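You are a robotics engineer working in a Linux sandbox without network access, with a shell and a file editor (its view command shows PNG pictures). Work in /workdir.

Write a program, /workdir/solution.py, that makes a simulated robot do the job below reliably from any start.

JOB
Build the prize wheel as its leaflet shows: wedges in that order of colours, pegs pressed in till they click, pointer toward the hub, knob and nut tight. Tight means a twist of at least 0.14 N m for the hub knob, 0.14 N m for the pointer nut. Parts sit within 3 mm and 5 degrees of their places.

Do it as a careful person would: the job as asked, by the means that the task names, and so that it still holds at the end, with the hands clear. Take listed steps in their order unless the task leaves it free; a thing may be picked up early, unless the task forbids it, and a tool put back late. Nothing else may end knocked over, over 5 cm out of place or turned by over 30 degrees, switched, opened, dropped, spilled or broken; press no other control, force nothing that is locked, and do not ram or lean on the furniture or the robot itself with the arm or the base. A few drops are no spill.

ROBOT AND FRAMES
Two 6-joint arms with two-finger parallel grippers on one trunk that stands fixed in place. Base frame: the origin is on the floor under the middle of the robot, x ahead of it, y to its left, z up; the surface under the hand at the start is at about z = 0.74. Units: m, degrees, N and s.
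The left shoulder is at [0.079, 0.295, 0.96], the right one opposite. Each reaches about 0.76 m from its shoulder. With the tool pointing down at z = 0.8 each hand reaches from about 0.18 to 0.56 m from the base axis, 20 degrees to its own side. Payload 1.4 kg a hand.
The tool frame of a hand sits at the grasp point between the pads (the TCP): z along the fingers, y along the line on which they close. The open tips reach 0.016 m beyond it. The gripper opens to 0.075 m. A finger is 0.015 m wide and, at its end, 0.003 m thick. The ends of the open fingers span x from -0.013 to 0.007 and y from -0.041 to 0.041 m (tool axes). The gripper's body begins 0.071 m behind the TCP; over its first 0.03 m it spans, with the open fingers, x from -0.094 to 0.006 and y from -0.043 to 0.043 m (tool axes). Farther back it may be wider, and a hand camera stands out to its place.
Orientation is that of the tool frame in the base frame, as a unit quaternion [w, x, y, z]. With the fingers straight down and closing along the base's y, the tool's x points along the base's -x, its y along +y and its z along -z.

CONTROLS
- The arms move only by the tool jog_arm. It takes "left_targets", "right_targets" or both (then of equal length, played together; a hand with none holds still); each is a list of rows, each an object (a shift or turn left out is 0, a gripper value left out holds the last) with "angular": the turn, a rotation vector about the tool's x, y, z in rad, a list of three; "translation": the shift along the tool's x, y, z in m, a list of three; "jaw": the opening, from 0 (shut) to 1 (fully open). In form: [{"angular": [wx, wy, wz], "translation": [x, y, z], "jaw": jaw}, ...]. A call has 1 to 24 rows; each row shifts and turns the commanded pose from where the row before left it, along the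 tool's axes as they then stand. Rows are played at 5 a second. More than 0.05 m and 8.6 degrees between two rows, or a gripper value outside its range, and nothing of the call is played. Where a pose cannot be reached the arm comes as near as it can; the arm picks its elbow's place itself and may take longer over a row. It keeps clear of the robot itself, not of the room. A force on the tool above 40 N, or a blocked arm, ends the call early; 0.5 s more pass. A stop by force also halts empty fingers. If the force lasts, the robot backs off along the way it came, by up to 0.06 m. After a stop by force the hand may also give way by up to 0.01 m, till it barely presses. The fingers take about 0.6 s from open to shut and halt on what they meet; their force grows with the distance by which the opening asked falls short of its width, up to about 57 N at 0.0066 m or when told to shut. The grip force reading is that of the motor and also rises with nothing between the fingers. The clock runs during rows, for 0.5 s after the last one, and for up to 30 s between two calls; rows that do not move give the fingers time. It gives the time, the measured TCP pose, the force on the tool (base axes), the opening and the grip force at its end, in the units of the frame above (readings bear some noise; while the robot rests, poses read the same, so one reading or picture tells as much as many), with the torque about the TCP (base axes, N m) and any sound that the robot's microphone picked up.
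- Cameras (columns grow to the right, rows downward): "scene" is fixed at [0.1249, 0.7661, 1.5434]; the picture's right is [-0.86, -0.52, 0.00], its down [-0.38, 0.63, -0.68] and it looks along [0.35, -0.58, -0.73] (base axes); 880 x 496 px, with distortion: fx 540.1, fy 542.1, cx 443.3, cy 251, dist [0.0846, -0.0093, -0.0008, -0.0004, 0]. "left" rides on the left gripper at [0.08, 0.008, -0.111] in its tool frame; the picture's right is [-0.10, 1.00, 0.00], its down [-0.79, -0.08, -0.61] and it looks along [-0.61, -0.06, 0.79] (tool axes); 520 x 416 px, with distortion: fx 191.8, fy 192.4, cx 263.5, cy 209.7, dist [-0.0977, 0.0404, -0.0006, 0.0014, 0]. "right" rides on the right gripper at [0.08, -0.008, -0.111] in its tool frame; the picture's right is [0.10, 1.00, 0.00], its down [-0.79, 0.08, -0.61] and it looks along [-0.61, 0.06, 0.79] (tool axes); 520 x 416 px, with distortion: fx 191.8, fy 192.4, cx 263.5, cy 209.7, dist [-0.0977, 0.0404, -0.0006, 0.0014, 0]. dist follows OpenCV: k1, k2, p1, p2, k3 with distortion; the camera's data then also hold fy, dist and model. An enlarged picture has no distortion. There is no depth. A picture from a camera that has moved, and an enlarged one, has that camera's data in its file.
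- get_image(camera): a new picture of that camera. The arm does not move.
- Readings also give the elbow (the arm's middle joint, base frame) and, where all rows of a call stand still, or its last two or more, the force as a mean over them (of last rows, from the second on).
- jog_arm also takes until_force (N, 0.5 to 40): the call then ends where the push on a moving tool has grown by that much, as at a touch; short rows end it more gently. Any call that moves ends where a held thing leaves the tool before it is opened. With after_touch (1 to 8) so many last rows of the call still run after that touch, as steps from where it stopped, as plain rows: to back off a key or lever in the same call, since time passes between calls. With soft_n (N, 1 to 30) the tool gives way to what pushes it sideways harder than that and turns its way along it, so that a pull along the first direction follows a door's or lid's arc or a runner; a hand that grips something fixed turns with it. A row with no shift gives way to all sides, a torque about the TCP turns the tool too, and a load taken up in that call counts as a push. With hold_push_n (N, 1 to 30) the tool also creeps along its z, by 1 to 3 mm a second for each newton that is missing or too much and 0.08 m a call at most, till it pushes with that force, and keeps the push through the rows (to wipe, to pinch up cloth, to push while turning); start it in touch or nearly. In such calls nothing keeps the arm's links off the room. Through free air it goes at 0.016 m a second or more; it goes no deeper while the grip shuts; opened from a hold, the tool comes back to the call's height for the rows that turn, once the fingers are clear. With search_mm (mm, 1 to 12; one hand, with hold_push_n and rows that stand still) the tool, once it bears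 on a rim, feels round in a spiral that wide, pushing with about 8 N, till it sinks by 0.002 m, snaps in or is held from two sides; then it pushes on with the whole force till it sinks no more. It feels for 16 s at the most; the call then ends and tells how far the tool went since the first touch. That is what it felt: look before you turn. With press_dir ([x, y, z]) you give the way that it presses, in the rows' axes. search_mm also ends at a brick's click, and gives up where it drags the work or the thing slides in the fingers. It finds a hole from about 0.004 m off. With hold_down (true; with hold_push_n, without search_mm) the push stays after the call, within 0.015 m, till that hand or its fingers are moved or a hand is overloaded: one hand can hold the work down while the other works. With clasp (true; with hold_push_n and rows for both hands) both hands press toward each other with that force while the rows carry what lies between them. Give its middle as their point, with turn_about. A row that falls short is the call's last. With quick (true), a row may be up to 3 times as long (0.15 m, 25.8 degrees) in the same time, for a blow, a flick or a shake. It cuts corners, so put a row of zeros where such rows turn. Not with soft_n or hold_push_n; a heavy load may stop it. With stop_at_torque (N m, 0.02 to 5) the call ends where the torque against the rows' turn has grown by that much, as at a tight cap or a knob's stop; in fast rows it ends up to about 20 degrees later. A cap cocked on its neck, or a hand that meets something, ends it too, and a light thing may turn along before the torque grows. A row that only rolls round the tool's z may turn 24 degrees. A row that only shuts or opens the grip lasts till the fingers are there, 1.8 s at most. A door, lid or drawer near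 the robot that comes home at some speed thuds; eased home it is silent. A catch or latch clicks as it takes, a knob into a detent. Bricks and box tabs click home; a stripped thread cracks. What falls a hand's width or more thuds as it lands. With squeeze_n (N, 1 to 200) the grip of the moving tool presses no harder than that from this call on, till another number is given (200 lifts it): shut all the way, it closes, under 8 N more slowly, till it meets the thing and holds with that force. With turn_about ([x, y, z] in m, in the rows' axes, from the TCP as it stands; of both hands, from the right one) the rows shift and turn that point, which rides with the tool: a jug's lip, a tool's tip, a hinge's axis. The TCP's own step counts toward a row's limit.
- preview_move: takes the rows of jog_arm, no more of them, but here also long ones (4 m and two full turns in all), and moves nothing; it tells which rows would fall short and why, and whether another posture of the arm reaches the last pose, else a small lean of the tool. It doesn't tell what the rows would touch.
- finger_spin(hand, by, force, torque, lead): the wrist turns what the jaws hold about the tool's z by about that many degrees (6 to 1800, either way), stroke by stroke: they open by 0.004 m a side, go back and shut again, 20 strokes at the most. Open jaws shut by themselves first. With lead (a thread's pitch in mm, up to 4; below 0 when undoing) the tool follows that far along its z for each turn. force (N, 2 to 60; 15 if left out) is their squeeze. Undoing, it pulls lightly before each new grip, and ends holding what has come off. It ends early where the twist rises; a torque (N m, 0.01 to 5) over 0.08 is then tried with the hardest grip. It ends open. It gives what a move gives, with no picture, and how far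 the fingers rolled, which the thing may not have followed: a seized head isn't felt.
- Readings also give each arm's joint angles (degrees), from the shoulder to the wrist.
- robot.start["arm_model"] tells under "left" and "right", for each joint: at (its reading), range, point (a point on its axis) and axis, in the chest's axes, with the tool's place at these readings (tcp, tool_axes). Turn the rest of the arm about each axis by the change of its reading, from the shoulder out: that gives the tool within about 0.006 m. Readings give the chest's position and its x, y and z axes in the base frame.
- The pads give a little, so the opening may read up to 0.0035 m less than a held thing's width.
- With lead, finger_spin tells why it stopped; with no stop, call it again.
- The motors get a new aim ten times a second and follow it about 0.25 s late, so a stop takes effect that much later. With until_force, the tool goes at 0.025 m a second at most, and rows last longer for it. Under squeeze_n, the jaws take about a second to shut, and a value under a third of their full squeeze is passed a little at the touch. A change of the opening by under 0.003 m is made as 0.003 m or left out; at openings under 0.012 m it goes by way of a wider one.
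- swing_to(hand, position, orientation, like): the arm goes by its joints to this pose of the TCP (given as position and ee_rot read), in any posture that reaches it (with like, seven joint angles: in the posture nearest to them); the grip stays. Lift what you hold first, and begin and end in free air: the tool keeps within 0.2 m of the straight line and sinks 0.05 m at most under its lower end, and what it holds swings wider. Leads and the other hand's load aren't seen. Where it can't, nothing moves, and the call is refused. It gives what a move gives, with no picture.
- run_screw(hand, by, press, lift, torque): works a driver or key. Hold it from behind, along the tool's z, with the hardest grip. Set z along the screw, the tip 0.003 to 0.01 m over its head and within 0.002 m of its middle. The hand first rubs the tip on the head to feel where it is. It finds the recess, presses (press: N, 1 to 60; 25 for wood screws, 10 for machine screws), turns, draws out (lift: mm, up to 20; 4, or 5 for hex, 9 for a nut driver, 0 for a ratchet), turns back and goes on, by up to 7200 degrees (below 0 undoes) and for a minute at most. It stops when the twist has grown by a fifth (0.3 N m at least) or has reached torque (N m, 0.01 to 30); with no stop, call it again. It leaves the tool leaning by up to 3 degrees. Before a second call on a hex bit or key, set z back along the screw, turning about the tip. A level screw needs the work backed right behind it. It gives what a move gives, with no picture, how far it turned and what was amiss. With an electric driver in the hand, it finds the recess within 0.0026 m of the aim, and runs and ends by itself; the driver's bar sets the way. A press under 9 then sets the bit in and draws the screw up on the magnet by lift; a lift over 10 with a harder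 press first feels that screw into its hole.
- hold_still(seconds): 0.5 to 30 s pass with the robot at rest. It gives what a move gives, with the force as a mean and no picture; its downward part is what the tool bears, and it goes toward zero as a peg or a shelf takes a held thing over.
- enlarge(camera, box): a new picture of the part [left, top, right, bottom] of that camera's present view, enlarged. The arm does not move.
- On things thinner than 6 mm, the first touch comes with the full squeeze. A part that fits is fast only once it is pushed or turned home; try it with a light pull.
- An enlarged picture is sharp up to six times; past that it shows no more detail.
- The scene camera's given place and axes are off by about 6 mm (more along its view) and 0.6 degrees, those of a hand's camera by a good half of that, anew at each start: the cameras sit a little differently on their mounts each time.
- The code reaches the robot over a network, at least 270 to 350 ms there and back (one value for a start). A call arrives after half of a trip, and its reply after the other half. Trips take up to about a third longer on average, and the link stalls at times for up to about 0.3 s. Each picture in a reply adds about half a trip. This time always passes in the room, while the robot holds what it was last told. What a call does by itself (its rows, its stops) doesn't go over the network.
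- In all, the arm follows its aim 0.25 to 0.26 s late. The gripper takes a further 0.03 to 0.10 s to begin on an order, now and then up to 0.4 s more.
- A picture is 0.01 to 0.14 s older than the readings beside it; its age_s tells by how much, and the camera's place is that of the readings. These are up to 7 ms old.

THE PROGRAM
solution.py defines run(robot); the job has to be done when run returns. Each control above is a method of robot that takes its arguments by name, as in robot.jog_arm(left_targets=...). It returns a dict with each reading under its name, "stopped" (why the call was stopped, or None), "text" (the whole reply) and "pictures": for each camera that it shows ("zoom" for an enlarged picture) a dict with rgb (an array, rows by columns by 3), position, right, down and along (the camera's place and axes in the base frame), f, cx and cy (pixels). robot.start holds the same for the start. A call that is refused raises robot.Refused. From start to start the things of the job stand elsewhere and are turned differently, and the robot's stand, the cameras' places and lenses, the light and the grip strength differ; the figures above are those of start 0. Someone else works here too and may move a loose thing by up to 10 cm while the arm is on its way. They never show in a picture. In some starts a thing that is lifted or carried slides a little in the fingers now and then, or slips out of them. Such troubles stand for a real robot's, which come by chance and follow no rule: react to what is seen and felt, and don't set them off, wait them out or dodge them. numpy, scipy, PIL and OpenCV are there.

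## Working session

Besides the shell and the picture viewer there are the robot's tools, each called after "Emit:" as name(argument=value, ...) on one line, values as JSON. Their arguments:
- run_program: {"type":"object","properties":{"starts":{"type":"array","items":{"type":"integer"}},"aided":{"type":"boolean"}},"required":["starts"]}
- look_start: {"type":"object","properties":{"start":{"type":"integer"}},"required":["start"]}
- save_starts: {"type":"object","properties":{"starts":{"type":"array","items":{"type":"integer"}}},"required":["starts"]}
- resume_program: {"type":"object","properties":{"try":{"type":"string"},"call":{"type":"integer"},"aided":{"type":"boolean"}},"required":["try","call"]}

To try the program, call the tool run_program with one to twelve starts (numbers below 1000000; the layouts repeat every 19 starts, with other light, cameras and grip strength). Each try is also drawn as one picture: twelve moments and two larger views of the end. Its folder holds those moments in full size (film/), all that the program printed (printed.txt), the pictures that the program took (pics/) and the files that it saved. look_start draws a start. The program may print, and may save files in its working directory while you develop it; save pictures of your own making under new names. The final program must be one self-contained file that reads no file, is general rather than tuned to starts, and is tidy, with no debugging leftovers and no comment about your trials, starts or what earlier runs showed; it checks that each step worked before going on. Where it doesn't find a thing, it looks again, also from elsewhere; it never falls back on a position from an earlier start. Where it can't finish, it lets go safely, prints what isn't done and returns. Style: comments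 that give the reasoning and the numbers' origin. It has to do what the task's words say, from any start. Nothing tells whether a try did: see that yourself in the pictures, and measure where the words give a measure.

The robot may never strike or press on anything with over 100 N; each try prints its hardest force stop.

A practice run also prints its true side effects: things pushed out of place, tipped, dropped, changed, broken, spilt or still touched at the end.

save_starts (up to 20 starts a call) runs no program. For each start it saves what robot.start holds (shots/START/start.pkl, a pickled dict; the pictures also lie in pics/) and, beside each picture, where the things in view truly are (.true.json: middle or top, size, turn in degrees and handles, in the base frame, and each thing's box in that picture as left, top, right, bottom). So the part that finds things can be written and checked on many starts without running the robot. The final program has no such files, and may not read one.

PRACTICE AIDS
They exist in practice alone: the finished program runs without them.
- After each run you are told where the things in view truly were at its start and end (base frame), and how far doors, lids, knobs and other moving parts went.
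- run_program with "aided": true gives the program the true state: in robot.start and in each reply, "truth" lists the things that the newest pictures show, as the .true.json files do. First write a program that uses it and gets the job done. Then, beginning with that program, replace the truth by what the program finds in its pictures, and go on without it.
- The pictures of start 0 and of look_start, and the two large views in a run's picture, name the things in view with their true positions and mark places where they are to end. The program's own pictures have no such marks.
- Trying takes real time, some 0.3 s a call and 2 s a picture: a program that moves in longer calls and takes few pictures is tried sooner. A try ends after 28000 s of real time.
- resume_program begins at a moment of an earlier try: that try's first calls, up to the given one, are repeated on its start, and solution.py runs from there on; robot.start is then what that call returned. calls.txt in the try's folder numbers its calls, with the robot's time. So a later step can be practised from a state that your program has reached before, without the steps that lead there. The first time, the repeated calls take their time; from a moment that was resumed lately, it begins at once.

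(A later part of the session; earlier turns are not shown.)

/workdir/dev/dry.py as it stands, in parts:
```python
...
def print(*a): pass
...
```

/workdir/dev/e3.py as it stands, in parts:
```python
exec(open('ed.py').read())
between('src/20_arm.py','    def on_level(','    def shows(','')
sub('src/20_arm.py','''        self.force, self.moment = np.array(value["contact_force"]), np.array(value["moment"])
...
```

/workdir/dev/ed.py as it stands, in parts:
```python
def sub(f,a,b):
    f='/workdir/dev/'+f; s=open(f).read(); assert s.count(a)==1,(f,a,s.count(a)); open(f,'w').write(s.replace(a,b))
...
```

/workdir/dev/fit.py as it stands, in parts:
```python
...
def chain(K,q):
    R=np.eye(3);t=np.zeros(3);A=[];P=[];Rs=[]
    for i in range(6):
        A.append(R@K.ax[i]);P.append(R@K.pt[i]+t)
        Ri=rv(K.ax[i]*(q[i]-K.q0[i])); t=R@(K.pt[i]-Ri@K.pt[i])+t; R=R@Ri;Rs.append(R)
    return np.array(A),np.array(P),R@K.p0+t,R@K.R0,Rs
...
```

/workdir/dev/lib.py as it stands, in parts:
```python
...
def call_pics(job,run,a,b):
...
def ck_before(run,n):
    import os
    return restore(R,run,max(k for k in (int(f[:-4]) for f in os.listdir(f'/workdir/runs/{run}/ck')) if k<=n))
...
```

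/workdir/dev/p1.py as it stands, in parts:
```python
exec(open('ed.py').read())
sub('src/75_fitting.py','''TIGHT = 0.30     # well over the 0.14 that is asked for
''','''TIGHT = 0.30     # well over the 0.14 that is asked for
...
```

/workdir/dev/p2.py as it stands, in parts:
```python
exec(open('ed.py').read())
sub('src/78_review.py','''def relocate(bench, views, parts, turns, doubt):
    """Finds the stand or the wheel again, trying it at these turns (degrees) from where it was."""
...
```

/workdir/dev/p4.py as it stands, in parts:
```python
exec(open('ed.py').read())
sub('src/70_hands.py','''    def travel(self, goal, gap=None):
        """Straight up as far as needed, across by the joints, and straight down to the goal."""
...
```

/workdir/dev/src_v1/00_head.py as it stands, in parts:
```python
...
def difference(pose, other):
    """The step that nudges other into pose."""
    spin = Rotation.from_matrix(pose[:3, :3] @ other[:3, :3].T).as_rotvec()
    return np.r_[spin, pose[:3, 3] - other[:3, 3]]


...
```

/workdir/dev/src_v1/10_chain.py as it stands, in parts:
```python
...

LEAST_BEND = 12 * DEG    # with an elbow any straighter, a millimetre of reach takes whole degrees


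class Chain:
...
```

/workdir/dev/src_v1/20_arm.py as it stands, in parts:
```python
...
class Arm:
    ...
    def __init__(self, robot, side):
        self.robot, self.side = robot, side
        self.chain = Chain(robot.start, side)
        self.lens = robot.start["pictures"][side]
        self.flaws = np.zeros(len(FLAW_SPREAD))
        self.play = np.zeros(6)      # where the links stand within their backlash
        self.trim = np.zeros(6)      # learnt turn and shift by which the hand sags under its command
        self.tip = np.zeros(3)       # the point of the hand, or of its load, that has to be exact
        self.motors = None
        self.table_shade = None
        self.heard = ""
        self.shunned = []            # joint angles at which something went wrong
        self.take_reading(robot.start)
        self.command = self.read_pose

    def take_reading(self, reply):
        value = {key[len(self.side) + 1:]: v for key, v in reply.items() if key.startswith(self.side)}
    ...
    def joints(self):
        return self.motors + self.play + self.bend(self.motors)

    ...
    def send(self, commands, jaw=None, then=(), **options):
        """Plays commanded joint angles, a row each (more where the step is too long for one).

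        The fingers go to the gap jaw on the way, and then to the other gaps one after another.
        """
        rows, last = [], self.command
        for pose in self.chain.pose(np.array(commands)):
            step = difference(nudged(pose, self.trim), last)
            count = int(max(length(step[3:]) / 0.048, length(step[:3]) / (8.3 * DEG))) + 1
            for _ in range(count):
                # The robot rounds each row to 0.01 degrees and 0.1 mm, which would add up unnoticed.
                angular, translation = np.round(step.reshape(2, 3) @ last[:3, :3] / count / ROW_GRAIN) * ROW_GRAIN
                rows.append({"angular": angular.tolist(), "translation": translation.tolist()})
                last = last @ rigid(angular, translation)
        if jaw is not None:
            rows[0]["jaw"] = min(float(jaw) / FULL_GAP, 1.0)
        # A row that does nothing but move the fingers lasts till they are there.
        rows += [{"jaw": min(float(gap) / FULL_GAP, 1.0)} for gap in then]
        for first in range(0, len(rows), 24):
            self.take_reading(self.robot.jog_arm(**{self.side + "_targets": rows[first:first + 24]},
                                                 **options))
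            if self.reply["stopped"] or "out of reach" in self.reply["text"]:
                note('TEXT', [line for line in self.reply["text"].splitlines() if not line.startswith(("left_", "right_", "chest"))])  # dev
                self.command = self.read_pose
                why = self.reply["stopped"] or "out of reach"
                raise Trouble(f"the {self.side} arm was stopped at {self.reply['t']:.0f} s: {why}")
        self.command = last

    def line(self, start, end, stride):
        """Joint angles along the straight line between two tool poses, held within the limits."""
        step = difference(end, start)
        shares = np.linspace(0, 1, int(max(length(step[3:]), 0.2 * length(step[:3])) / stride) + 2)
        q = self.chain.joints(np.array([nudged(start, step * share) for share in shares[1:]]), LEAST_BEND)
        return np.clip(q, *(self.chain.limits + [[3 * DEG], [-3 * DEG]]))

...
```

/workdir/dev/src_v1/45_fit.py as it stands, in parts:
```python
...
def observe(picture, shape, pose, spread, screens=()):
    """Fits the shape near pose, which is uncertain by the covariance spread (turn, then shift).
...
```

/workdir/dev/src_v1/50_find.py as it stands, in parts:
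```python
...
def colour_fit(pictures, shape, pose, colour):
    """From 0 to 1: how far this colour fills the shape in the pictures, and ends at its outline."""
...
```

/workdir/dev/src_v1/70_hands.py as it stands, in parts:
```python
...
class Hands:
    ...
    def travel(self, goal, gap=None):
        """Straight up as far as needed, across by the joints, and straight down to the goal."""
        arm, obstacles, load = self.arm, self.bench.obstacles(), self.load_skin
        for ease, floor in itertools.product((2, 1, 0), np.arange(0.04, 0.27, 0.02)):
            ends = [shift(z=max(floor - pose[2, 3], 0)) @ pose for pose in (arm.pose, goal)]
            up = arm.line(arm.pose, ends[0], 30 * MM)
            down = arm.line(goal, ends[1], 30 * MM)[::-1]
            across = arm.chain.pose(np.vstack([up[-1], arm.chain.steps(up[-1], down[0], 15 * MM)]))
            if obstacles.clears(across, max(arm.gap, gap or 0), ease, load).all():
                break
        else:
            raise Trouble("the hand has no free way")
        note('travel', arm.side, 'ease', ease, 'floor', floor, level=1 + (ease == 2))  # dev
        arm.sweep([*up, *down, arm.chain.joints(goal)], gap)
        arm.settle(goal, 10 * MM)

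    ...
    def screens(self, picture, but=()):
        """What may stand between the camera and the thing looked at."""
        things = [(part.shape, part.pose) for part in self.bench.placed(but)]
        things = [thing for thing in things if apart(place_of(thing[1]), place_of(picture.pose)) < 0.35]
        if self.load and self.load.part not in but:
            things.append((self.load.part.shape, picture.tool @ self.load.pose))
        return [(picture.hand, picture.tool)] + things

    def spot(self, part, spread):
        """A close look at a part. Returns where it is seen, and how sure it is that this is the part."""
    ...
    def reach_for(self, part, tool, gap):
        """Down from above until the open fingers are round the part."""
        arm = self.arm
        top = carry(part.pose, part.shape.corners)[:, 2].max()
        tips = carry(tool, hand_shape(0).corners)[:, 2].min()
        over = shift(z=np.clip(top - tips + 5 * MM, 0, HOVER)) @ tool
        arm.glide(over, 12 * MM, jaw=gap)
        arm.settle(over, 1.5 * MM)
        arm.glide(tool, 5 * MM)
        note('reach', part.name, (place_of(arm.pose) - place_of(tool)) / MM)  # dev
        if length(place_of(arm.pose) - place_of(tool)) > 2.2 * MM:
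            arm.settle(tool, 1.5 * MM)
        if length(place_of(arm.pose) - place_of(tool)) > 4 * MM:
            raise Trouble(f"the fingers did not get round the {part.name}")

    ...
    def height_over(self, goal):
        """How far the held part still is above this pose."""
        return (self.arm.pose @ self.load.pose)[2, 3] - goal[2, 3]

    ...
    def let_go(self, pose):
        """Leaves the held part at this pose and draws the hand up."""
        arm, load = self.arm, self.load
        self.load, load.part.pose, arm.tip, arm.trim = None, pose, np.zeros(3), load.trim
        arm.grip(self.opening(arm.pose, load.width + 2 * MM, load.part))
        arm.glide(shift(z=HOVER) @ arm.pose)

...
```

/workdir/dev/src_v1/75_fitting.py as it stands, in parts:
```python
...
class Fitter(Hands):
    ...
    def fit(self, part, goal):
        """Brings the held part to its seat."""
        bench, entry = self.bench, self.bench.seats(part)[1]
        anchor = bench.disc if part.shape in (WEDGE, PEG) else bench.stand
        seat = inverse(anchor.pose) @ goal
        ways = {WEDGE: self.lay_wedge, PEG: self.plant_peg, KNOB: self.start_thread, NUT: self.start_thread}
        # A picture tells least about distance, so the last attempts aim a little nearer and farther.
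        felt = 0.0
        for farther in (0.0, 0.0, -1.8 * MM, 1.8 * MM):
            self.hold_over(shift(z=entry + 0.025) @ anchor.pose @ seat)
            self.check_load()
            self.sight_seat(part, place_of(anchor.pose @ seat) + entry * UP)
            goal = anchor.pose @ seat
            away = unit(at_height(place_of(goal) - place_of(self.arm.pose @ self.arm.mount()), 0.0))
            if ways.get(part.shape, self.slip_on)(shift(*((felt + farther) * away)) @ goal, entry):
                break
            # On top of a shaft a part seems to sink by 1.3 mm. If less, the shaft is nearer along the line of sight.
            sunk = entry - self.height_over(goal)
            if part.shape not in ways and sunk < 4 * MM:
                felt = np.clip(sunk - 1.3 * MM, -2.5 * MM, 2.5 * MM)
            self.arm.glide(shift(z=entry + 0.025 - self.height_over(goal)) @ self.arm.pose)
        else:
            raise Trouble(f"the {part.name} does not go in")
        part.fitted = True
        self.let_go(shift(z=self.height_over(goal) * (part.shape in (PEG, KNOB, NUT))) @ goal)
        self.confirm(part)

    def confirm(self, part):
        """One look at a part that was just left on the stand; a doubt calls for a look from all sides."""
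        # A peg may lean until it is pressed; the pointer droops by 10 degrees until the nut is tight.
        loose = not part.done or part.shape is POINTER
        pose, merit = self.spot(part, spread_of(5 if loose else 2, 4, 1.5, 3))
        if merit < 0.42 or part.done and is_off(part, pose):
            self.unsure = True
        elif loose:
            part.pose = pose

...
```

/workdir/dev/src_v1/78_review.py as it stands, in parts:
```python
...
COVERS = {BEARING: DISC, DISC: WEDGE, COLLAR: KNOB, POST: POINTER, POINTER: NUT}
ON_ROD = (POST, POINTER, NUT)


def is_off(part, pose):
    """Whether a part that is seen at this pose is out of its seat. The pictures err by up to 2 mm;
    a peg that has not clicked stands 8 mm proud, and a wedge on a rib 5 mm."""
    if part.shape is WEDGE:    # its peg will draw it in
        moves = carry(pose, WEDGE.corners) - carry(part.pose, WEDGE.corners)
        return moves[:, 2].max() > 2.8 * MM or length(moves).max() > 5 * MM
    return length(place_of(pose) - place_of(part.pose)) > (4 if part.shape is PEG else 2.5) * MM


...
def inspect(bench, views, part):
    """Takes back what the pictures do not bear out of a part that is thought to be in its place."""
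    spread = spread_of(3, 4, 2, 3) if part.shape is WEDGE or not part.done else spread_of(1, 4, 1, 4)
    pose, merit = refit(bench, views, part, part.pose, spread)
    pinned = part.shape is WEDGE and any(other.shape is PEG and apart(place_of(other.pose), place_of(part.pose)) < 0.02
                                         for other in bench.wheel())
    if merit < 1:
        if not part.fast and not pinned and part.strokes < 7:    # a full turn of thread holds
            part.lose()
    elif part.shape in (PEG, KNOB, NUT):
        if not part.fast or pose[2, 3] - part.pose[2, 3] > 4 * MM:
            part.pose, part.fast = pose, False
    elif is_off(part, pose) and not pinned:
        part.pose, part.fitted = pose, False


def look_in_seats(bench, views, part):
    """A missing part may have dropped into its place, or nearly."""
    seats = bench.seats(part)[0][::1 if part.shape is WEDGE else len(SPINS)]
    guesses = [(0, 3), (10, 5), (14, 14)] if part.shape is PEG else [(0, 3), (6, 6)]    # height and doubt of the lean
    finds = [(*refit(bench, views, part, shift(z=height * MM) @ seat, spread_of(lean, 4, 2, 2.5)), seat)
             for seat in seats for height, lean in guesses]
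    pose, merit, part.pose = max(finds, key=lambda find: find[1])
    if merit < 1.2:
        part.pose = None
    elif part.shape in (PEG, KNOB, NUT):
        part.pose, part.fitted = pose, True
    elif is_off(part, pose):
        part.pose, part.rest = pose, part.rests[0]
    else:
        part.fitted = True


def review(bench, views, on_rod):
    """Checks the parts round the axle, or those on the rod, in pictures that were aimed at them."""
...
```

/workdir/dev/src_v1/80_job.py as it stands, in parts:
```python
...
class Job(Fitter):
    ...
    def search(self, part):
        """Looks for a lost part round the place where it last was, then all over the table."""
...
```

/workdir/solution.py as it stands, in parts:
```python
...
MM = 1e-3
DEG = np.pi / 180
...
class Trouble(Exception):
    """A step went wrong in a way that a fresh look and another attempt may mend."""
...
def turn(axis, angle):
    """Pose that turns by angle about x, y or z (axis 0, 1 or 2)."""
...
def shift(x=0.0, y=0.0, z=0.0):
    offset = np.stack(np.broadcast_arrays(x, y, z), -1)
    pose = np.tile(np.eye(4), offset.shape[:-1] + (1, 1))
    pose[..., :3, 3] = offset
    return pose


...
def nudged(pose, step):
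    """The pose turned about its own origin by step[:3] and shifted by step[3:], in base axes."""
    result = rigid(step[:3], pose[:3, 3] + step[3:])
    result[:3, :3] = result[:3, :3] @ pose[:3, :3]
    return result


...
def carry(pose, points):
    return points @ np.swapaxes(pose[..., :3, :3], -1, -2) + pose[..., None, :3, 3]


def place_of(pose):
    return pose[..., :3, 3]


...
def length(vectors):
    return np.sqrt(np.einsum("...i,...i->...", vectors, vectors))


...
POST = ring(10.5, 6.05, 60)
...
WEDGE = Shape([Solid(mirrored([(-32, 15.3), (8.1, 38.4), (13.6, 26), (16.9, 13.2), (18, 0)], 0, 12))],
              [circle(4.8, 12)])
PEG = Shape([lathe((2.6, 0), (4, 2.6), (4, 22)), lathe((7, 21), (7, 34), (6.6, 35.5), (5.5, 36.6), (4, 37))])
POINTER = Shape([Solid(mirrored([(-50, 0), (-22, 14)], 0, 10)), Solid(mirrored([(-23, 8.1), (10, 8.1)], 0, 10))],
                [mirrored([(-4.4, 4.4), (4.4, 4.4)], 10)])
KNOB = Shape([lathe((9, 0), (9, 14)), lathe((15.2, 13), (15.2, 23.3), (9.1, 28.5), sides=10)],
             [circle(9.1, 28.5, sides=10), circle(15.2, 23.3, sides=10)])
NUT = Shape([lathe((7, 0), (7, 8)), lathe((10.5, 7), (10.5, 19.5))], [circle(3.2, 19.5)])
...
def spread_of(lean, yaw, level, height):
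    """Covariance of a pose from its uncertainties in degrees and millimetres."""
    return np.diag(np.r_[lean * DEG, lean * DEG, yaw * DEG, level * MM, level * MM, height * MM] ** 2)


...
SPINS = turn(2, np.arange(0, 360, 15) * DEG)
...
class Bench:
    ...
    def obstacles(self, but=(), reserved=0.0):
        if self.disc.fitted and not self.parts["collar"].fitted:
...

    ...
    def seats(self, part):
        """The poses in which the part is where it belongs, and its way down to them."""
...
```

```bash
cd /workdir; cp dev/final_v1.py solution.py; cp -r dev/src dev/src_v1; cat dev/ed.py; cd dev; cat > /tmp/e.py <<'E'
exec(open('ed.py').read())
sub('10_chain.py','''LEAST_BEND = 12 * DEG    # with an elbow any straighter, a millimetre of reach takes whole degrees
''','''LEAST_BEND = 12 * DEG    # with an elbow any straighter, a millimetre of reach takes whole degrees
EASY_BEND = 19 * DEG     # 4 mm less reach; under 15 degrees, the joints' friction may read as a 40 N stop
''')
sub('20_arm.py','''                self.command = self.read_pose
                why = self.reply["stopped"] or "out of reach"
                raise''','''                why = self.reply["stopped"] or "out of reach"
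                # The arm may still be backing off. Where it comes to rest is its command from now on.
                self.take_reading(self.robot.jog_arm(**{self.side + "_targets": [{"translation": [0, 0, 0]}] * 3}))
                self.command, self.trim = self.read_pose, np.zeros(6)
                raise''')
sub('20_arm.py','''        q = self.chain.joints(np.array([nudged(start, step * share) for share in shares[1:]]), LEAST_BEND)
''','''        poses = np.array([nudged(start, step * share) for share in shares[1:]])
        # Only at the lower end, where the work is, is the last bit of reach worth a nearly straight elbow.
        rise = poses[:, 2, 3] - min(start[2, 3], end[2, 3])
        q = self.chain.joints(poses, np.interp(rise, [10 * MM, 30 * MM], [LEAST_BEND, EASY_BEND]))
''')
sub('70_hands.py','''        arm, obstacles, load = self.arm, self.bench.obstacles(), self.load_skin
''','''        arm, obstacles, load = self.arm, self.bench.obstacles(), self.load_skin
        goal = arm.chain.pose(arm.chain.joints(goal, EASY_BEND))
''')
sub('70_hands.py','''        arm = self.arm
        top = carry(part.pose, part.shape.corners)[:, 2].max()
''','''        arm, trim = self.arm, self.arm.trim
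        top = carry(part.pose, part.shape.corners)[:, 2].max()
''')
sub('70_hands.py','''            raise Trouble(f"the fingers did not get round the {part.name}")''','''            arm.trim = trim    # what it has learnt against an obstacle would only press it on
            raise Trouble(f"the fingers did not get round the {part.name}")''')
sub('78_review.py','''ON_ROD = (POST, POINTER, NUT)

''','''ON_ROD = (POST, POINTER, NUT)


def loose_in(seat, part):
    """How a part lies in its seat by itself. The pointer tips over the post's rim until the nut is tight."""
    return seat @ shift(z=1.5 * MM) @ turn(1, -10 * DEG) if part.shape is POINTER else seat

''')
sub('78_review.py','''    return length(place_of(pose) - place_of(part.pose)) > (4 if part.shape is PEG else 2.5) * MM''',
'''    return length(place_of(pose) - place_of(part.pose)) > (4 if part.shape in (PEG, POINTER) else 2.5) * MM''')
sub('78_review.py','''    """Whether a part that is seen at this pose is out of its seat. The pictures err by up to 2 mm;
    a peg that has not clicked stands 8 mm proud, and a wedge on a rib 5 mm."""''',
'''    """Whether a part that is seen at this pose is out of its seat. The pictures err by up to 2 mm; a peg
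    that has not clicked stands 8 mm proud, a wedge on a rib 5 mm, and the pointer rocks by 2 mm."""''')
sub('78_review.py','''    spread = spread_of(3, 4, 2, 3) if part.shape is WEDGE or not part.done else spread_of(1, 4, 1, 4)''',
'''    spread = spread_of(3, 4, 2, 3) if part.shape in (WEDGE, POINTER) or not part.done else spread_of(1, 4, 1, 4)''')
sub('78_review.py','''    seats = bench.seats(part)[0][::1 if part.shape is WEDGE else len(SPINS)]''',
'''    seats = loose_in(bench.seats(part)[0][::1 if part.shape is WEDGE else len(SPINS)], part)''')
sub('75_fitting.py','''        self.let_go(shift(z=self.height_over(goal) * (part.shape in (PEG, KNOB, NUT))) @ goal)''',
'''        self.let_go(shift(z=self.height_over(goal) * (part.shape in (PEG, KNOB, NUT))) @ loose_in(goal, part))''')
sub('75_fitting.py','''        # A peg may lean until it is pressed; the pointer droops by 10 degrees until the nut is tight.
        loose = not part.done or part.shape is POINTER
        pose, merit = self.spot(part, spread_of(5 if loose else 2, 4, 1.5, 3))
        if merit < 0.42 or part.done and is_off(part, pose):
            self.unsure = True
        elif loose:
''','''        pose, merit = self.spot(part, spread_of(2 if part.done else 5, 4, 1.5, 3))    # a peg leans until it is pressed
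        if merit < 0.42 or part.done and is_off(part, pose):
            self.unsure = True
        elif not part.done:
''')
E
python3 /tmp/e.py; cd ..; diff -r dev/src_v1 dev/src | grep -c '^[<>]'; grep -n "def done" -B1 -A4 dev/src/*.py; grep -n "CHECKPOINT" runs/063_start103/log.txt | tail -12 | tr '\n' ' '
```

```text
def sub(f,a,b):
    f='/workdir/dev/'+f; s=open(f).read(); assert s.count(a)==1,(f,a,s.count(a)); open(f,'w').write(s.replace(a,b))
def between(f,a,b,new):
    f='/workdir/dev/'+f; s=open(f).read(); i=s.index(a); j=s.index(b,i) if b else len(s); open(f,'w').write(s[:i]+new+s[j:])
0
dev/src/44_kinds.py-73-    @property
dev/src/44_kinds.py:74:    def done(self):
dev/src/44_kinds.py-75-        return self.fitted and (self.fast or self.shape not in (PEG, KNOB, NUT))
dev/src/44_kinds.py-76-
dev/src/44_kinds.py-77-    @property
dev/src/44_kinds.py-78-    def footing(self):
1366:#1046 CHECKPOINT 1413:#1073 CHECKPOINT 1479:#1110 CHECKPOINT 1509:#1128 CHECKPOINT 1534:#1142 CHECKPOINT 1569:#1163 CHECKPOINT 1599:#1181 CHECKPOINT 1626:#1206 CHECKPOINT 1680:#1293 CHECKPOINT 1740:#1392 CHECKPOINT 1760:#1451 CHECKPOINT 1790:#1469 CHECKPOINT Traceback (most recent call last):
  File "/tmp/e.py", line 2, in <module>
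    sub('10_chain.py','''LEAST_BEND = 12 * DEG    # with an elbow any straighter, a millimetre of reach takes whole degrees
    ~~~^^^^^^^^^^^^^^^^^^^^^^^^^^^^^^^^^^^^^^^^^^^^^^^^^^^^^^^^^^^^^^^^^^^^^^^^^^^^^^^^^^^^^^^^^^^^^^^^^^^^^^^^^^^^^^^^^^^^
    ''','''LEAST_BEND = 12 * DEG    # with an elbow any straighter, a millimetre of reach takes whole degrees
    ^^^^^^^^^^^^^^^^^^^^^^^^^^^^^^^^^^^^^^^^^^^^^^^^^^^^^^^^^^^^^^^^^^^^^^^^^^^^^^^^^^^^^^^^^^^^^^^^^^^^^^^^^
    EASY_BEND = 19 * DEG     # 4 mm less reach; under 15 degrees, the joints' friction may read as a 40 N stop
    ^^^^^^^^^^^^^^^^^^^^^^^^^^^^^^^^^^^^^^^^^^^^^^^^^^^^^^^^^^^^^^^^^^^^^^^^^^^^^^^^^^^^^^^^^^^^^^^^^^^^^^^^^^
    ''')
    ^^^^
  File "<string>", line 2, in sub
FileNotFoundError: [Errno 2] No such file or directory: '/workdir/dev/10_chain.py'
```

```bash
cd /workdir/dev; python3 - <<'E'
s=open('/tmp/e.py').read()
s=s.replace("sub('","sub('src/")
a=s.index("'''        poses = np.array([nudged"); b=s.index("sub('src/70_hands.py'")
s=s[:a]+"""'''        # Only the lower end, where the work is, may call for a nearly straight elbow.
        bend = self.chain.joints(min(start, end, key=lambda pose: pose[2, 3]))[2] - self.chain.crook
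        q = self.chain.joints(np.array([nudged(start, step * share) for share in shares[1:]]),
                              np.clip(bend, LEAST_BEND, EASY_BEND))
''')
"""+s[b:]
open('/tmp/e.py','w').write(s)
E
python3 /tmp/e.py; cd ..; diff -r dev/src_v1 dev/src | grep -c '^[<>]'
cat > /tmp/tp.py <<'E'
exec(open('dev/lib.py').read())
import re
def note(*a,level=1):
    if a[0] in('inspect',): print('   ',*map(fmt,a))
for run in sys.argv[1:]:
    L=open(f'runs/{run}/log.txt').read().splitlines()
    n=[int(l.split()[0][1:]) for l in L if 'spot pointer' in l and abs(float(re.search(r'\[(\S+)',l).group(1)))>6][0]
    job=ck_before(run,n); B=job.bench; p=B.parts['pointer']
    if not p.fitted: print(run,'not fitted',n); continue
    p.pose=loose_in(B.seats(p)[0][0],p)
    pic=call_pics(job,run,n,n)[0]; pic.gap=.034
    seen=observe(pic,POINTER,p.pose,spread_of(2,4,1.5,3),job.screens(pic,[p]))
    d=difference(seen.pose,p.pose)
    print(run,n,'q %.2f merit %.2f'%(seen.quality,seen.quality*max(colour_fit([pic],POINTER,seen.pose,'red'),.5)),d[:3]/DEG,d[3:]/MM,'off',is_off(p,seen.pose))
    m=[int(l.split()[0][1:]) for l in L if 'inspect pointer' in l]
    if m:
        V=call_pics(job,run,n+1,m[0]); review(B,V[:3],False); review(B,V[3:6],True); print('    fitted',p.fitted)
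E
(for r in "063_start103 063_start110 063_start101" "063_start155 056_start105 063_start130" "056_start154 056_start142 056_start133" "056_start136 063_start102 063_start134"; do python3 /tmp/tp.py $r > /tmp/tp_$(echo $r | cut -c1-12).txt 2>&1 & done; wait); cat /tmp/tp_0*.txt
```

```text
37
056_start136 1044 q 0.84 merit 0.76 [-0.61   1.374 -1.38 ] [1.495 0.71  2.062] off False
    inspect red wedge 0.72 0.52 [-1.0 -0.9 -0.3] [1.5 1.1 0.2]
    inspect yellow wedge 0.90 0.68 [-0.2 -0.0 0.2] [0.2 0.7 0.5]
    inspect blue wedge 0.87 0.69 [-0.2 -0.0 0.0] [-0.2 0.3 0.1]
    inspect orange wedge 0.84 0.62 [0.0 -0.1 0.1] [0.0 0.2 -0.2]
    inspect green wedge 0.88 0.79 [-0.1 -0.1 0.0] [0.3 0.6 -0.0]
    inspect purple wedge 0.86 0.78 [-0.2 -0.1 -0.1] [-0.5 0.5 0.4]
    inspect peg 1 0.90 0.81 [-0.2 0.2 -0.7] [-0.2 0.8 1.6]
    inspect peg 2 0.92 0.84 [0.1 0.3 -0.5] [-0.2 1.0 1.4]
    inspect peg 3 0.84 0.54 [-0.3 0.1 -1.9] [-0.2 0.8 1.6]
    inspect peg 4 0.91 0.80 [-0.2 0.0 -0.6] [-0.3 0.7 1.5]
    inspect peg 5 0.64 0.59 [-0.4 -0.0 -0.3] [-0.3 0.8 2.1]
    inspect peg 6 0.86 0.82 [0.0 0.3 -1.4] [-0.1 0.7 1.4]
    inspect knob 0.66 0.52 [0.0 -0.2 -13.3] [0.4 0.1 0.5]
    inspect pointer 0.70 0.43 [-0.6 1.5 -0.4] [-0.5 -0.1 0.9]
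    fitted True
063_start102 1032 q 0.72 merit 0.66 [-0.46   0.376  0.177] [-0.436  1.626  2.297] off False
    inspect red wedge 0.84 0.61 [-0.3 -0.6 -0.1] [0.1 1.1 0.8]
    inspect yellow wedge 0.82 0.54 [-0.6 -0.2 -0.1] [-0.5 0.9 1.2]
    inspect blue wedge 0.84 0.67 [-0.3 -0.4 0.2] [0.0 1.0 0.5]
    inspect orange wedge 0.82 0.54 [0.2 -0.4 0.3] [0.1 1.0 0.4]
    inspect green wedge 0.87 0.79 [-0.2 -0.5 0.1] [0.2 1.0 0.2]
    inspect purple wedge 0.83 0.75 [-0.1 -0.4 0.2] [0.1 1.0 0.6]
    inspect peg 1 0.88 0.81 [0.2 0.1 -0.1] [-0.3 0.8 1.4]
    inspect peg 2 0.84 0.53 [-0.4 0.3 -2.0] [-0.2 0.4 1.3]
    inspect peg 3 0.88 0.77 [0.1 0.0 -1.9] [-0.4 0.9 1.9]
    inspect peg 4 0.86 0.77 [-0.1 0.0 -2.0] [-0.3 0.8 1.6]
    inspect peg 5 0.84 0.82 [0.3 0.3 -1.5] [0.2 0.7 1.2]
    inspect peg 6 0.62 0.56 [-0.2 -0.1 -0.6] [-0.2 1.3 2.5]
    inspect knob 0.70 0.56 [-0.1 -0.2 8.2] [0.5 -0.0 0.4]
    inspect pointer 0.73 0.46 [0.0 0.5 -0.2] [-0.4 0.1 0.3]
    fitted True
063_start134 1001 q 0.80 merit 0.44 [-0.531  1.159 -0.385] [-0.444  0.869 -0.05 ] off False
056_start154 1105 q 0.79 merit 0.39 [-0.04   0.472  0.17 ] [1.169 0.068 0.036] off False
    inspect red wedge 0.81 0.68 [-0.0 0.2 0.3] [-0.3 0.2 -0.0]
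    inspect yellow wedge 0.86 0.33 [0.1 -0.1 0.1] [-0.1 0.7 -0.1]
    inspect blue wedge 0.87 0.58 [-0.1 0.2 0.1] [0.3 0.5 -0.2]
    inspect orange wedge 0.86 0.25 [-0.0 -0.1 0.0] [0.1 0.2 -0.3]
    inspect green wedge 0.91 0.82 [0.1 -0.2 0.1] [0.4 0.4 -0.6]
    inspect purple wedge 0.81 0.74 [-0.3 1.0 -0.0] [0.2 0.4 -0.1]
    inspect peg 1 0.98 0.91 [-0.2 0.1 -0.3] [-0.1 0.1 1.3]
    inspect peg 2 0.91 0.83 [-0.1 0.2 -0.7] [-0.1 0.2 1.0]
    inspect peg 3 0.87 0.76 [-0.1 0.1 0.5] [-0.2 0.2 1.1]
    inspect peg 4 0.90 0.79 [0.1 0.2 1.2] [-0.2 0.1 1.2]
    inspect peg 5 0.65 0.26 [-0.1 -0.2 -0.1] [-0.3 0.4 0.3]
    inspect peg 6 0.69 0.63 [-0.4 0.2 -0.5] [0.0 0.0 0.7]
    inspect knob 0.77 0.72 [-0.0 -0.1 0.3] [0.2 0.2 -0.5]
    inspect pointer 0.71 0.43 [-0.4 0.3 -0.2] [0.3 0.0 -0.4]
    fitted True
056_start142 1148 q 0.71 merit 0.62 [ 0.225 -0.514 -1.372] [-0.59  -0.331  1.4  ] off False
    inspect red wedge 0.82 0.66 [-0.2 -0.0 0.1] [-0.5 0.1 0.3]
    inspect yellow wedge 0.85 0.28 [0.1 -0.0 0.0] [-0.7 -0.2 0.3]
    inspect blue wedge 0.85 0.63 [0.3 0.1 0.4] [-0.6 -0.3 0.1]
    inspect orange wedge 0.85 0.26 [-0.0 -0.1 0.1] [-0.4 -0.6 0.3]
    inspect green wedge 0.85 0.78 [0.0 -0.1 -0.2] [-0.1 -0.4 0.1]
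    inspect purple wedge 0.76 0.68 [0.0 -0.1 0.2] [-0.8 -0.4 1.3]
    inspect peg 1 0.92 0.82 [0.1 0.0 -2.0] [-0.5 -0.3 1.0]
    inspect peg 2 0.89 0.81 [0.3 0.1 1.0] [-0.5 -0.2 0.8]
    inspect peg 3 0.97 0.90 [0.2 0.0 -0.5] [-0.6 -0.1 1.4]
    inspect peg 4 0.47 0.44 [-0.1 0.2 0.1] [-0.3 -0.2 0.6]
    inspect peg 5 0.94 0.86 [0.2 0.2 -0.3] [-0.6 -0.3 0.9]
    inspect peg 6 0.64 0.27 [-0.1 -0.3 0.1] [-1.0 0.0 1.6]
    inspect knob 0.70 0.62 [-0.3 0.1 -4.0] [0.4 0.0 -0.3]
    inspect pointer 0.75 0.50 [-0.4 -0.3 -0.4] [-0.4 -0.0 0.6]
    fitted True
056_start133 1069 q 0.78 merit 0.58 [0.568 0.554 0.356] [0.657 1.603 1.23 ] off False
    inspect red wedge 0.88 0.71 [-0.4 -0.1 -0.2] [0.4 0.7 -0.3]
    inspect yellow wedge 0.92 0.70 [-0.1 -0.2 0.0] [0.4 0.7 0.1]
    inspect blue wedge 0.86 0.66 [-0.3 -0.1 -0.1] [-0.0 0.2 0.0]
    inspect orange wedge 0.87 0.72 [-0.3 -0.0 -0.2] [0.1 -0.0 0.3]
    inspect green wedge 0.73 0.66 [0.3 0.7 -0.1] [-0.0 0.6 1.0]
    inspect purple wedge 0.87 0.80 [-0.2 0.1 -0.0] [0.4 0.6 -0.1]
    inspect peg 1 0.93 0.85 [0.0 0.1 1.6] [-0.1 0.5 1.4]
    inspect peg 2 0.88 0.51 [0.3 0.4 -2.4] [0.0 0.7 0.6]
    inspect peg 3 0.94 0.85 [0.0 0.1 -1.2] [-0.1 0.5 1.0]
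    inspect peg 4 0.96 0.90 [0.1 0.2 0.5] [-0.1 0.5 1.4]
    inspect peg 5 0.86 0.80 [0.1 0.3 0.4] [-0.1 0.6 1.3]
    inspect peg 6 0.87 0.82 [0.1 0.3 0.4] [0.0 0.5 0.8]
    inspect knob 0.70 0.59 [0.4 0.1 -13.0] [0.3 -0.0 -0.6]
    inspect pointer 0.75 0.60 [0.1 -0.1 0.3] [0.4 0.1 -0.4]
    fitted True
063_start103 1110 q 0.85 merit 0.58 [-0.074 -1.484 -0.463] [ 0.314 -0.275  1.382] off False
    inspect red wedge 0.90 0.72 [-0.1 0.1 0.1] [0.6 -0.1 -0.2]
    inspect yellow wedge 0.92 0.73 [0.2 0.2 0.0] [0.9 -0.0 -0.4]
    inspect blue wedge 0.89 0.64 [-0.1 0.0 -0.1] [1.1 -0.1 -0.2]
    inspect orange wedge 0.88 0.70 [-0.0 -0.0 0.2] [0.4 -0.1 -0.1]
    inspect green wedge 0.87 0.79 [-0.3 -0.2 -0.1] [0.5 -0.1 -0.2]
    inspect purple wedge 0.86 0.77 [-0.3 0.5 -0.0] [0.6 0.2 -0.3]
    inspect peg 1 0.60 0.54 [-0.1 0.3 0.1] [0.3 -0.1 0.4]
    inspect peg 2 0.96 0.91 [0.1 0.1 0.2] [-0.0 -0.1 0.9]
    inspect peg 3 0.62 0.55 [-0.3 0.2 -0.2] [-0.3 0.0 0.8]
    inspect peg 4 0.94 0.87 [0.0 0.3 0.2] [0.1 0.1 0.8]
    inspect peg 5 0.63 0.30 [0.0 0.0 0.2] [-0.1 0.2 0.7]
    inspect peg 6 0.91 0.84 [0.1 0.1 0.8] [-0.1 -0.0 0.9]
    inspect knob 0.74 0.65 [-0.1 -0.4 3.1] [0.1 0.0 0.4]
    inspect pointer 0.80 0.57 [-0.8 -0.7 -0.3] [-0.0 -0.2 0.6]
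    fitted True
063_start110 1042 q 0.75 merit 0.68 [-1.49   0.135  0.176] [-0.146  0.77   2.635] off False
    inspect red wedge 0.83 0.69 [-0.2 -0.3 -0.0] [-0.2 0.2 -0.2]
    inspect yellow wedge 0.87 0.72 [0.0 -0.5 -0.0] [-0.4 0.2 0.2]
    inspect blue wedge 0.89 0.68 [-0.3 -0.3 -0.1] [-0.4 -0.4 0.3]
    inspect orange wedge 0.86 0.55 [0.3 -0.4 0.0] [0.0 -0.3 -0.1]
    inspect green wedge 0.84 0.77 [-0.0 -0.3 -0.2] [0.1 -0.2 -0.2]
    inspect purple wedge 0.70 0.64 [0.9 -1.8 0.2] [0.0 0.3 0.3]
    inspect peg 1 0.93 0.86 [-0.0 0.0 -0.4] [-0.3 -0.2 0.9]
    inspect peg 2 0.64 0.30 [-0.3 -0.4 -0.1] [-0.5 0.0 0.8]
    inspect peg 3 0.89 0.82 [0.2 0.4 3.0] [-0.3 -0.1 0.6]
    inspect peg 4 0.61 0.55 [-0.0 0.1 0.9] [0.0 -0.3 0.7]
    inspect peg 5 0.86 0.82 [-0.1 0.3 0.2] [-0.3 -0.4 1.1]
    inspect peg 6 0.96 0.91 [0.1 0.1 0.7] [-0.3 -0.1 0.8]
    inspect knob 0.71 0.66 [-0.1 -0.2 4.9] [0.5 0.1 -0.6]
    inspect pointer 0.73 0.49 [-1.1 0.3 -0.3] [0.0 -0.1 -0.1]
    fitted True
063_start101 1124 q 0.76 merit 0.38 [-0.023 -1.712  0.263] [ 0.448 -0.172 -0.014] off False
    inspect red wedge 0.84 0.69 [0.1 -0.1 0.2] [0.5 -0.2 -0.5]
    inspect yellow wedge 0.90 0.75 [0.1 -0.4 -0.0] [0.1 0.4 -0.5]
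    inspect blue wedge 0.89 0.64 [-0.0 -0.3 -0.2] [0.3 0.1 -0.5]
    inspect orange wedge 0.87 0.57 [-0.0 -0.5 -0.1] [0.5 0.3 -0.8]
    inspect green wedge 0.88 0.80 [-0.1 -0.5 -0.1] [0.5 0.6 -1.0]
    inspect purple wedge 0.78 0.70 [-0.1 -0.3 -0.4] [-0.2 -0.4 0.3]
    inspect peg 1 0.93 0.85 [-0.2 0.0 -2.3] [-0.2 0.1 0.5]
    inspect peg 2 0.61 0.28 [-0.2 -0.1 -0.2] [-0.3 0.1 0.5]
    inspect peg 3 0.77 0.71 [-0.4 0.1 -0.7] [-0.0 0.2 -0.1]
    inspect peg 4 0.61 0.54 [0.0 -0.1 -1.0] [0.5 0.3 -0.2]
    inspect peg 5 0.64 0.58 [-0.2 0.0 0.8] [-0.3 0.3 0.1]
    inspect peg 6 0.61 0.58 [0.0 -0.0 0.9] [0.1 -0.4 1.3]
    inspect knob 0.72 0.69 [0.4 -0.1 -7.5] [0.4 0.5 -0.8]
    inspect pointer 0.78 0.53 [0.0 -2.1 0.3] [0.6 0.2 -0.8]
    fitted True
063_start155 1057 q 0.87 merit 0.79 [-0.424  0.686 -1.833] [0.115 0.391 1.656] off False
    inspect red wedge 0.83 0.59 [0.1 -0.0 -0.3] [-0.1 0.5 0.5]
    inspect yellow wedge 0.93 0.66 [-0.3 -0.3 0.4] [0.4 -0.1 -0.1]
    inspect blue wedge 0.89 0.71 [-0.1 -0.2 0.2] [0.2 0.2 -0.2]
    inspect orange wedge 0.87 0.57 [-0.0 -0.4 0.2] [0.1 0.2 -0.2]
    inspect green wedge 0.89 0.80 [-0.2 -0.4 0.0] [0.2 0.2 -0.1]
    inspect purple wedge 0.83 0.75 [0.0 -0.2 0.1] [0.1 0.5 0.3]
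    inspect peg 1 0.90 0.82 [-0.1 -0.1 -0.4] [-0.3 0.3 1.0]
    inspect peg 2 0.90 0.84 [0.1 0.2 0.0] [-0.3 0.1 0.5]
    inspect peg 3 0.90 0.59 [-0.2 0.1 0.5] [0.1 -0.2 0.4]
    inspect peg 4 0.86 0.79 [-0.4 -0.1 0.4] [0.1 0.2 1.0]
    inspect peg 5 0.90 0.78 [-0.1 -0.1 -0.7] [-0.2 0.4 1.1]
    inspect peg 6 0.75 0.73 [0.8 0.3 5.1] [0.6 0.1 0.5]
    inspect knob 0.71 0.57 [-0.0 -0.2 -13.4] [0.6 -0.0 0.3]
    inspect pointer 0.66 0.41 [-0.0 0.7 -0.3] [-0.5 0.2 0.4]
    fitted True
056_start105 1253 q 0.75 merit 0.63 [-0.289 -1.215 -1.492] [-0.448  0.221  1.919] off False
    inspect red wedge 0.87 0.68 [-0.2 -0.1 -0.0] [0.2 -0.5 -0.3]
    inspect yellow wedge 0.87 0.71 [-0.3 -0.2 -0.1] [0.9 -1.1 -0.6]
    inspect blue wedge 0.85 0.68 [-0.4 -0.1 0.0] [0.2 -0.0 -0.5]
    inspect orange wedge 0.84 0.74 [-0.2 0.0 -0.2] [0.1 -0.1 -0.1]
    inspect green wedge 0.79 0.71 [-0.2 -0.3 0.2] [0.1 0.3 0.3]
    inspect purple wedge 0.90 0.81 [0.0 0.0 0.1] [0.0 -0.2 -0.4]
    inspect peg 1 0.61 0.60 [0.1 0.1 -0.0] [0.2 -0.1 -0.2]
    inspect peg 2 0.90 0.80 [0.0 0.3 0.9] [-0.2 0.3 0.5]
    inspect peg 3 0.87 0.82 [0.1 0.3 -0.4] [-0.3 0.0 0.4]
    inspect peg 4 0.86 0.76 [0.2 0.1 0.3] [0.1 0.8 1.8]
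    inspect peg 5 0.91 0.84 [0.4 0.2 -0.6] [-0.3 0.3 0.5]
    inspect peg 6 0.58 0.40 [-0.0 -0.2 1.0] [-0.1 -0.0 -0.1]
    inspect knob 0.72 0.58 [0.3 -0.1 -15.3] [0.4 0.1 -0.2]
    inspect pointer 0.82 0.66 [-0.5 -1.5 -0.1] [-0.2 -0.0 0.8]
    inspect nut 0.15 0.00 [0.0 0.0 0.0] [0.0 0.0 0.0]
    inspect nut 0.11 0.00 [0.0 0.0 0.0] [0.0 0.0 0.0]
    fitted True
063_start130 1101 q 0.74 merit 0.62 [-0.641 -0.562 -0.172] [-0.445  0.456  2.371] off False
    inspect red wedge 0.84 0.65 [-0.4 -0.6 -0.2] [-0.1 0.5 0.3]
    inspect yellow wedge 0.88 0.68 [-0.4 -0.3 0.1] [-0.5 0.6 0.6]
    inspect blue wedge 0.81 0.62 [-0.4 -0.2 -0.1] [-0.7 0.1 0.3]
    inspect orange wedge 0.82 0.72 [-0.2 -0.1 -0.2] [-0.5 0.1 0.4]
    inspect green wedge 0.72 0.64 [0.0 0.2 0.1] [-0.7 0.4 1.1]
    inspect purple wedge 0.83 0.76 [-0.4 -0.1 -0.1] [-0.3 0.5 0.4]
    inspect peg 1 0.56 0.37 [0.1 -0.3 2.0] [-0.1 0.3 0.7]
    inspect peg 2 0.57 0.56 [0.0 -0.1 0.9] [-0.3 0.3 1.0]
    inspect peg 3 0.63 0.58 [-0.3 0.1 -0.1] [-0.5 1.0 1.6]
    inspect peg 4 0.88 0.83 [-0.2 0.4 1.7] [-0.5 0.6 1.2]
    inspect peg 5 0.89 0.82 [0.2 0.2 -0.7] [-0.5 0.5 1.3]
    inspect peg 6 0.94 0.85 [-0.2 0.2 -1.1] [-0.5 0.5 1.5]
    inspect knob 0.66 0.55 [0.1 -0.2 2.3] [0.5 0.1 0.1]
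    inspect pointer 0.75 0.61 [-1.0 -0.7 0.0] [-0.2 -0.1 1.2]
    fitted True
```

```bash
cd /workdir; tail -22 dev/dry.py; nproc; python3 dev/final.py; diff dev/final_v1.py solution.py
```

```text
    def search(s,part): raise KeyError
    def look_at(s,p): s.suspect=None
def job_of(s,seed=0,p=0):
    arms,poses,inside,H=load(f'dev/found/{s}.pkl');J=Dry.__new__(Dry);B=J.bench=Bench(arms);B.inside,B.fixtures=inside,H
    J.arms=arms;J.arm=arms[1];J.load=None;J.shaken=J.unsure=False;J.suspect=None;J.rng=np.random.default_rng(seed*100+s);J.p=p
    for a in arms: a.shunned=[];a.robot=Rb
    for k,(T,r) in poses.items(): B.parts[k].pose=T;B.parts[k].rest=B.parts[k].rests[r]
    if os.getenv('TOPPLE'):
        for k in ('knob','nut','post','collar','bearing','peg 1'): q=B.parts[k];q.rest=q.rests[J.rng.integers(1,len(q.rests)) if k[0:3]!='peg' else 2];q.pose=upright(at_height(place_of(q.pose),0.),J.rng.uniform(0,7))@q.rest.pose
    for q in B.placed(): q.lay(q.pose)
    return J
def mapof(B,s):
    I=(np.dstack([np.sqrt(B.obstacles().heights/.1).clip(0,1)*255]*2+[(B.inside>0)*120]).astype(np.uint8)[::-1,::-1])[50:-40,60:-30].copy();cv2.putText(I,str(s),(10,40),0,1,(255,255,255),2);return I
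if __name__=='__main__':
  MISHAPS=0;p=float(sys.argv[1]);seed=int(sys.argv[2])
  for s in map(int,sys.argv[3:]):
    J=job_of(s,seed,p);t=time.time();OUT.clear()
    try: J.build()
    except Exception: OUT.append(traceback.format_exc()[-400:])
    ok=all(q.done for q in J.bench.parts.values())
    print_(s,'OK' if ok else 'FAIL','t%.0f'%(time.time()-t),(place_of(J.bench.stand.pose)[:2]*100).round(),len(OUT),' '.join(OUT if not os.getenv('Q') else OUT[-4:]*(not ok)),flush=True)
    if not ok: cv2.imwrite(f'dev/fail{s}.png',mapof(J.bench,s))
2
undefined []
unused local colour_fit count
2591 lines; long: []
120a121
> EASY_BEND = 19 * DEG     # 4 mm less reach; under 15 degrees, the joints' friction may read as a 40 N stop
326d326
<                 self.command = self.read_pose
327a328,330
>                 # The arm may still be backing off. Where it comes to rest is its command from now on.
>                 self.take_reading(self.robot.jog_arm(**{self.side + "_targets": [{"translation": [0, 0, 0]}] * 3}))
>                 self.command, self.trim = self.read_pose, np.zeros(6)
335c338,341
<         q = self.chain.joints(np.array([nudged(start, step * share) for share in shares[1:]]), LEAST_BEND)
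---
>         # Only the lower end, where the work is, may call for a nearly straight elbow.
>         bend = self.chain.joints(min(start, end, key=lambda pose: pose[2, 3]))[2] - self.chain.crook
>         q = self.chain.joints(np.array([nudged(start, step * share) for share in shares[1:]]),
>                               np.clip(bend, LEAST_BEND, EASY_BEND))
1749a1756
>         goal = arm.chain.pose(arm.chain.joints(goal, EASY_BEND))
1818c1825
<         arm = self.arm
---
>         arm, trim = self.arm, self.arm.trim
1827a1835
>             arm.trim = trim    # what it has learnt against an obstacle would only press it on
2092c2100
<         self.let_go(shift(z=self.height_over(goal) * (part.shape in (PEG, KNOB, NUT))) @ goal)
---
>         self.let_go(shift(z=self.height_over(goal) * (part.shape in (PEG, KNOB, NUT))) @ loose_in(goal, part))
2097,2099c2105
<         # A peg may lean until it is pressed; the pointer droops by 10 degrees until the nut is tight.
<         loose = not part.done or part.shape is POINTER
<         pose, merit = self.spot(part, spread_of(5 if loose else 2, 4, 1.5, 3))
---
>         pose, merit = self.spot(part, spread_of(2 if part.done else 5, 4, 1.5, 3))    # a peg leans until it is pressed
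2102c2108
<         elif loose:
---
>         elif not part.done:
2243a2250,2254
> def loose_in(seat, part):
>     """How a part lies in its seat by itself. The pointer tips over the post's rim until the nut is tight."""
>     return seat @ shift(z=1.5 * MM) @ turn(1, -10 * DEG) if part.shape is POINTER else seat
> 
> 
2245,2246c2256,2257
<     """Whether a part that is seen at this pose is out of its seat. The pictures err by up to 2 mm;
<     a peg that has not clicked stands 8 mm proud, and a wedge on a rib 5 mm."""
---
>     """Whether a part that is seen at this pose is out of its seat. The pictures err by up to 2 mm; a peg
>     that has not clicked stands 8 mm proud, a wedge on a rib 5 mm, and the pointer rocks by 2 mm."""
2250c2261
<     return length(place_of(pose) - place_of(part.pose)) > (4 if part.shape is PEG else 2.5) * MM
---
>     return length(place_of(pose) - place_of(part.pose)) > (4 if part.shape in (PEG, POINTER) else 2.5) * MM
2290c2301
<     spread = spread_of(3, 4, 2, 3) if part.shape is WEDGE or not part.done else spread_of(1, 4, 1, 4)
---
>     spread = spread_of(3, 4, 2, 3) if part.shape in (WEDGE, POINTER) or not part.done else spread_of(1, 4, 1, 4)
2306c2317
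<     seats = bench.seats(part)[0][::1 if part.shape is WEDGE else len(SPINS)]
---
>     seats = loose_in(bench.seats(part)[0][::1 if part.shape is WEDGE else len(SPINS)], part)
```

```bash
cd /workdir; (Q=1 timeout 70 python3 dev/dry.py 0 0 2 & Q=1 timeout 70 python3 dev/dry.py 0 0 16; wait) 2>&1 | cut -c1-300; cp solution.py dev/final_v2.py
```

```text
16 OK t30 [41.  5.] 40 
2 OK t33 [41. -4.] 44 
```

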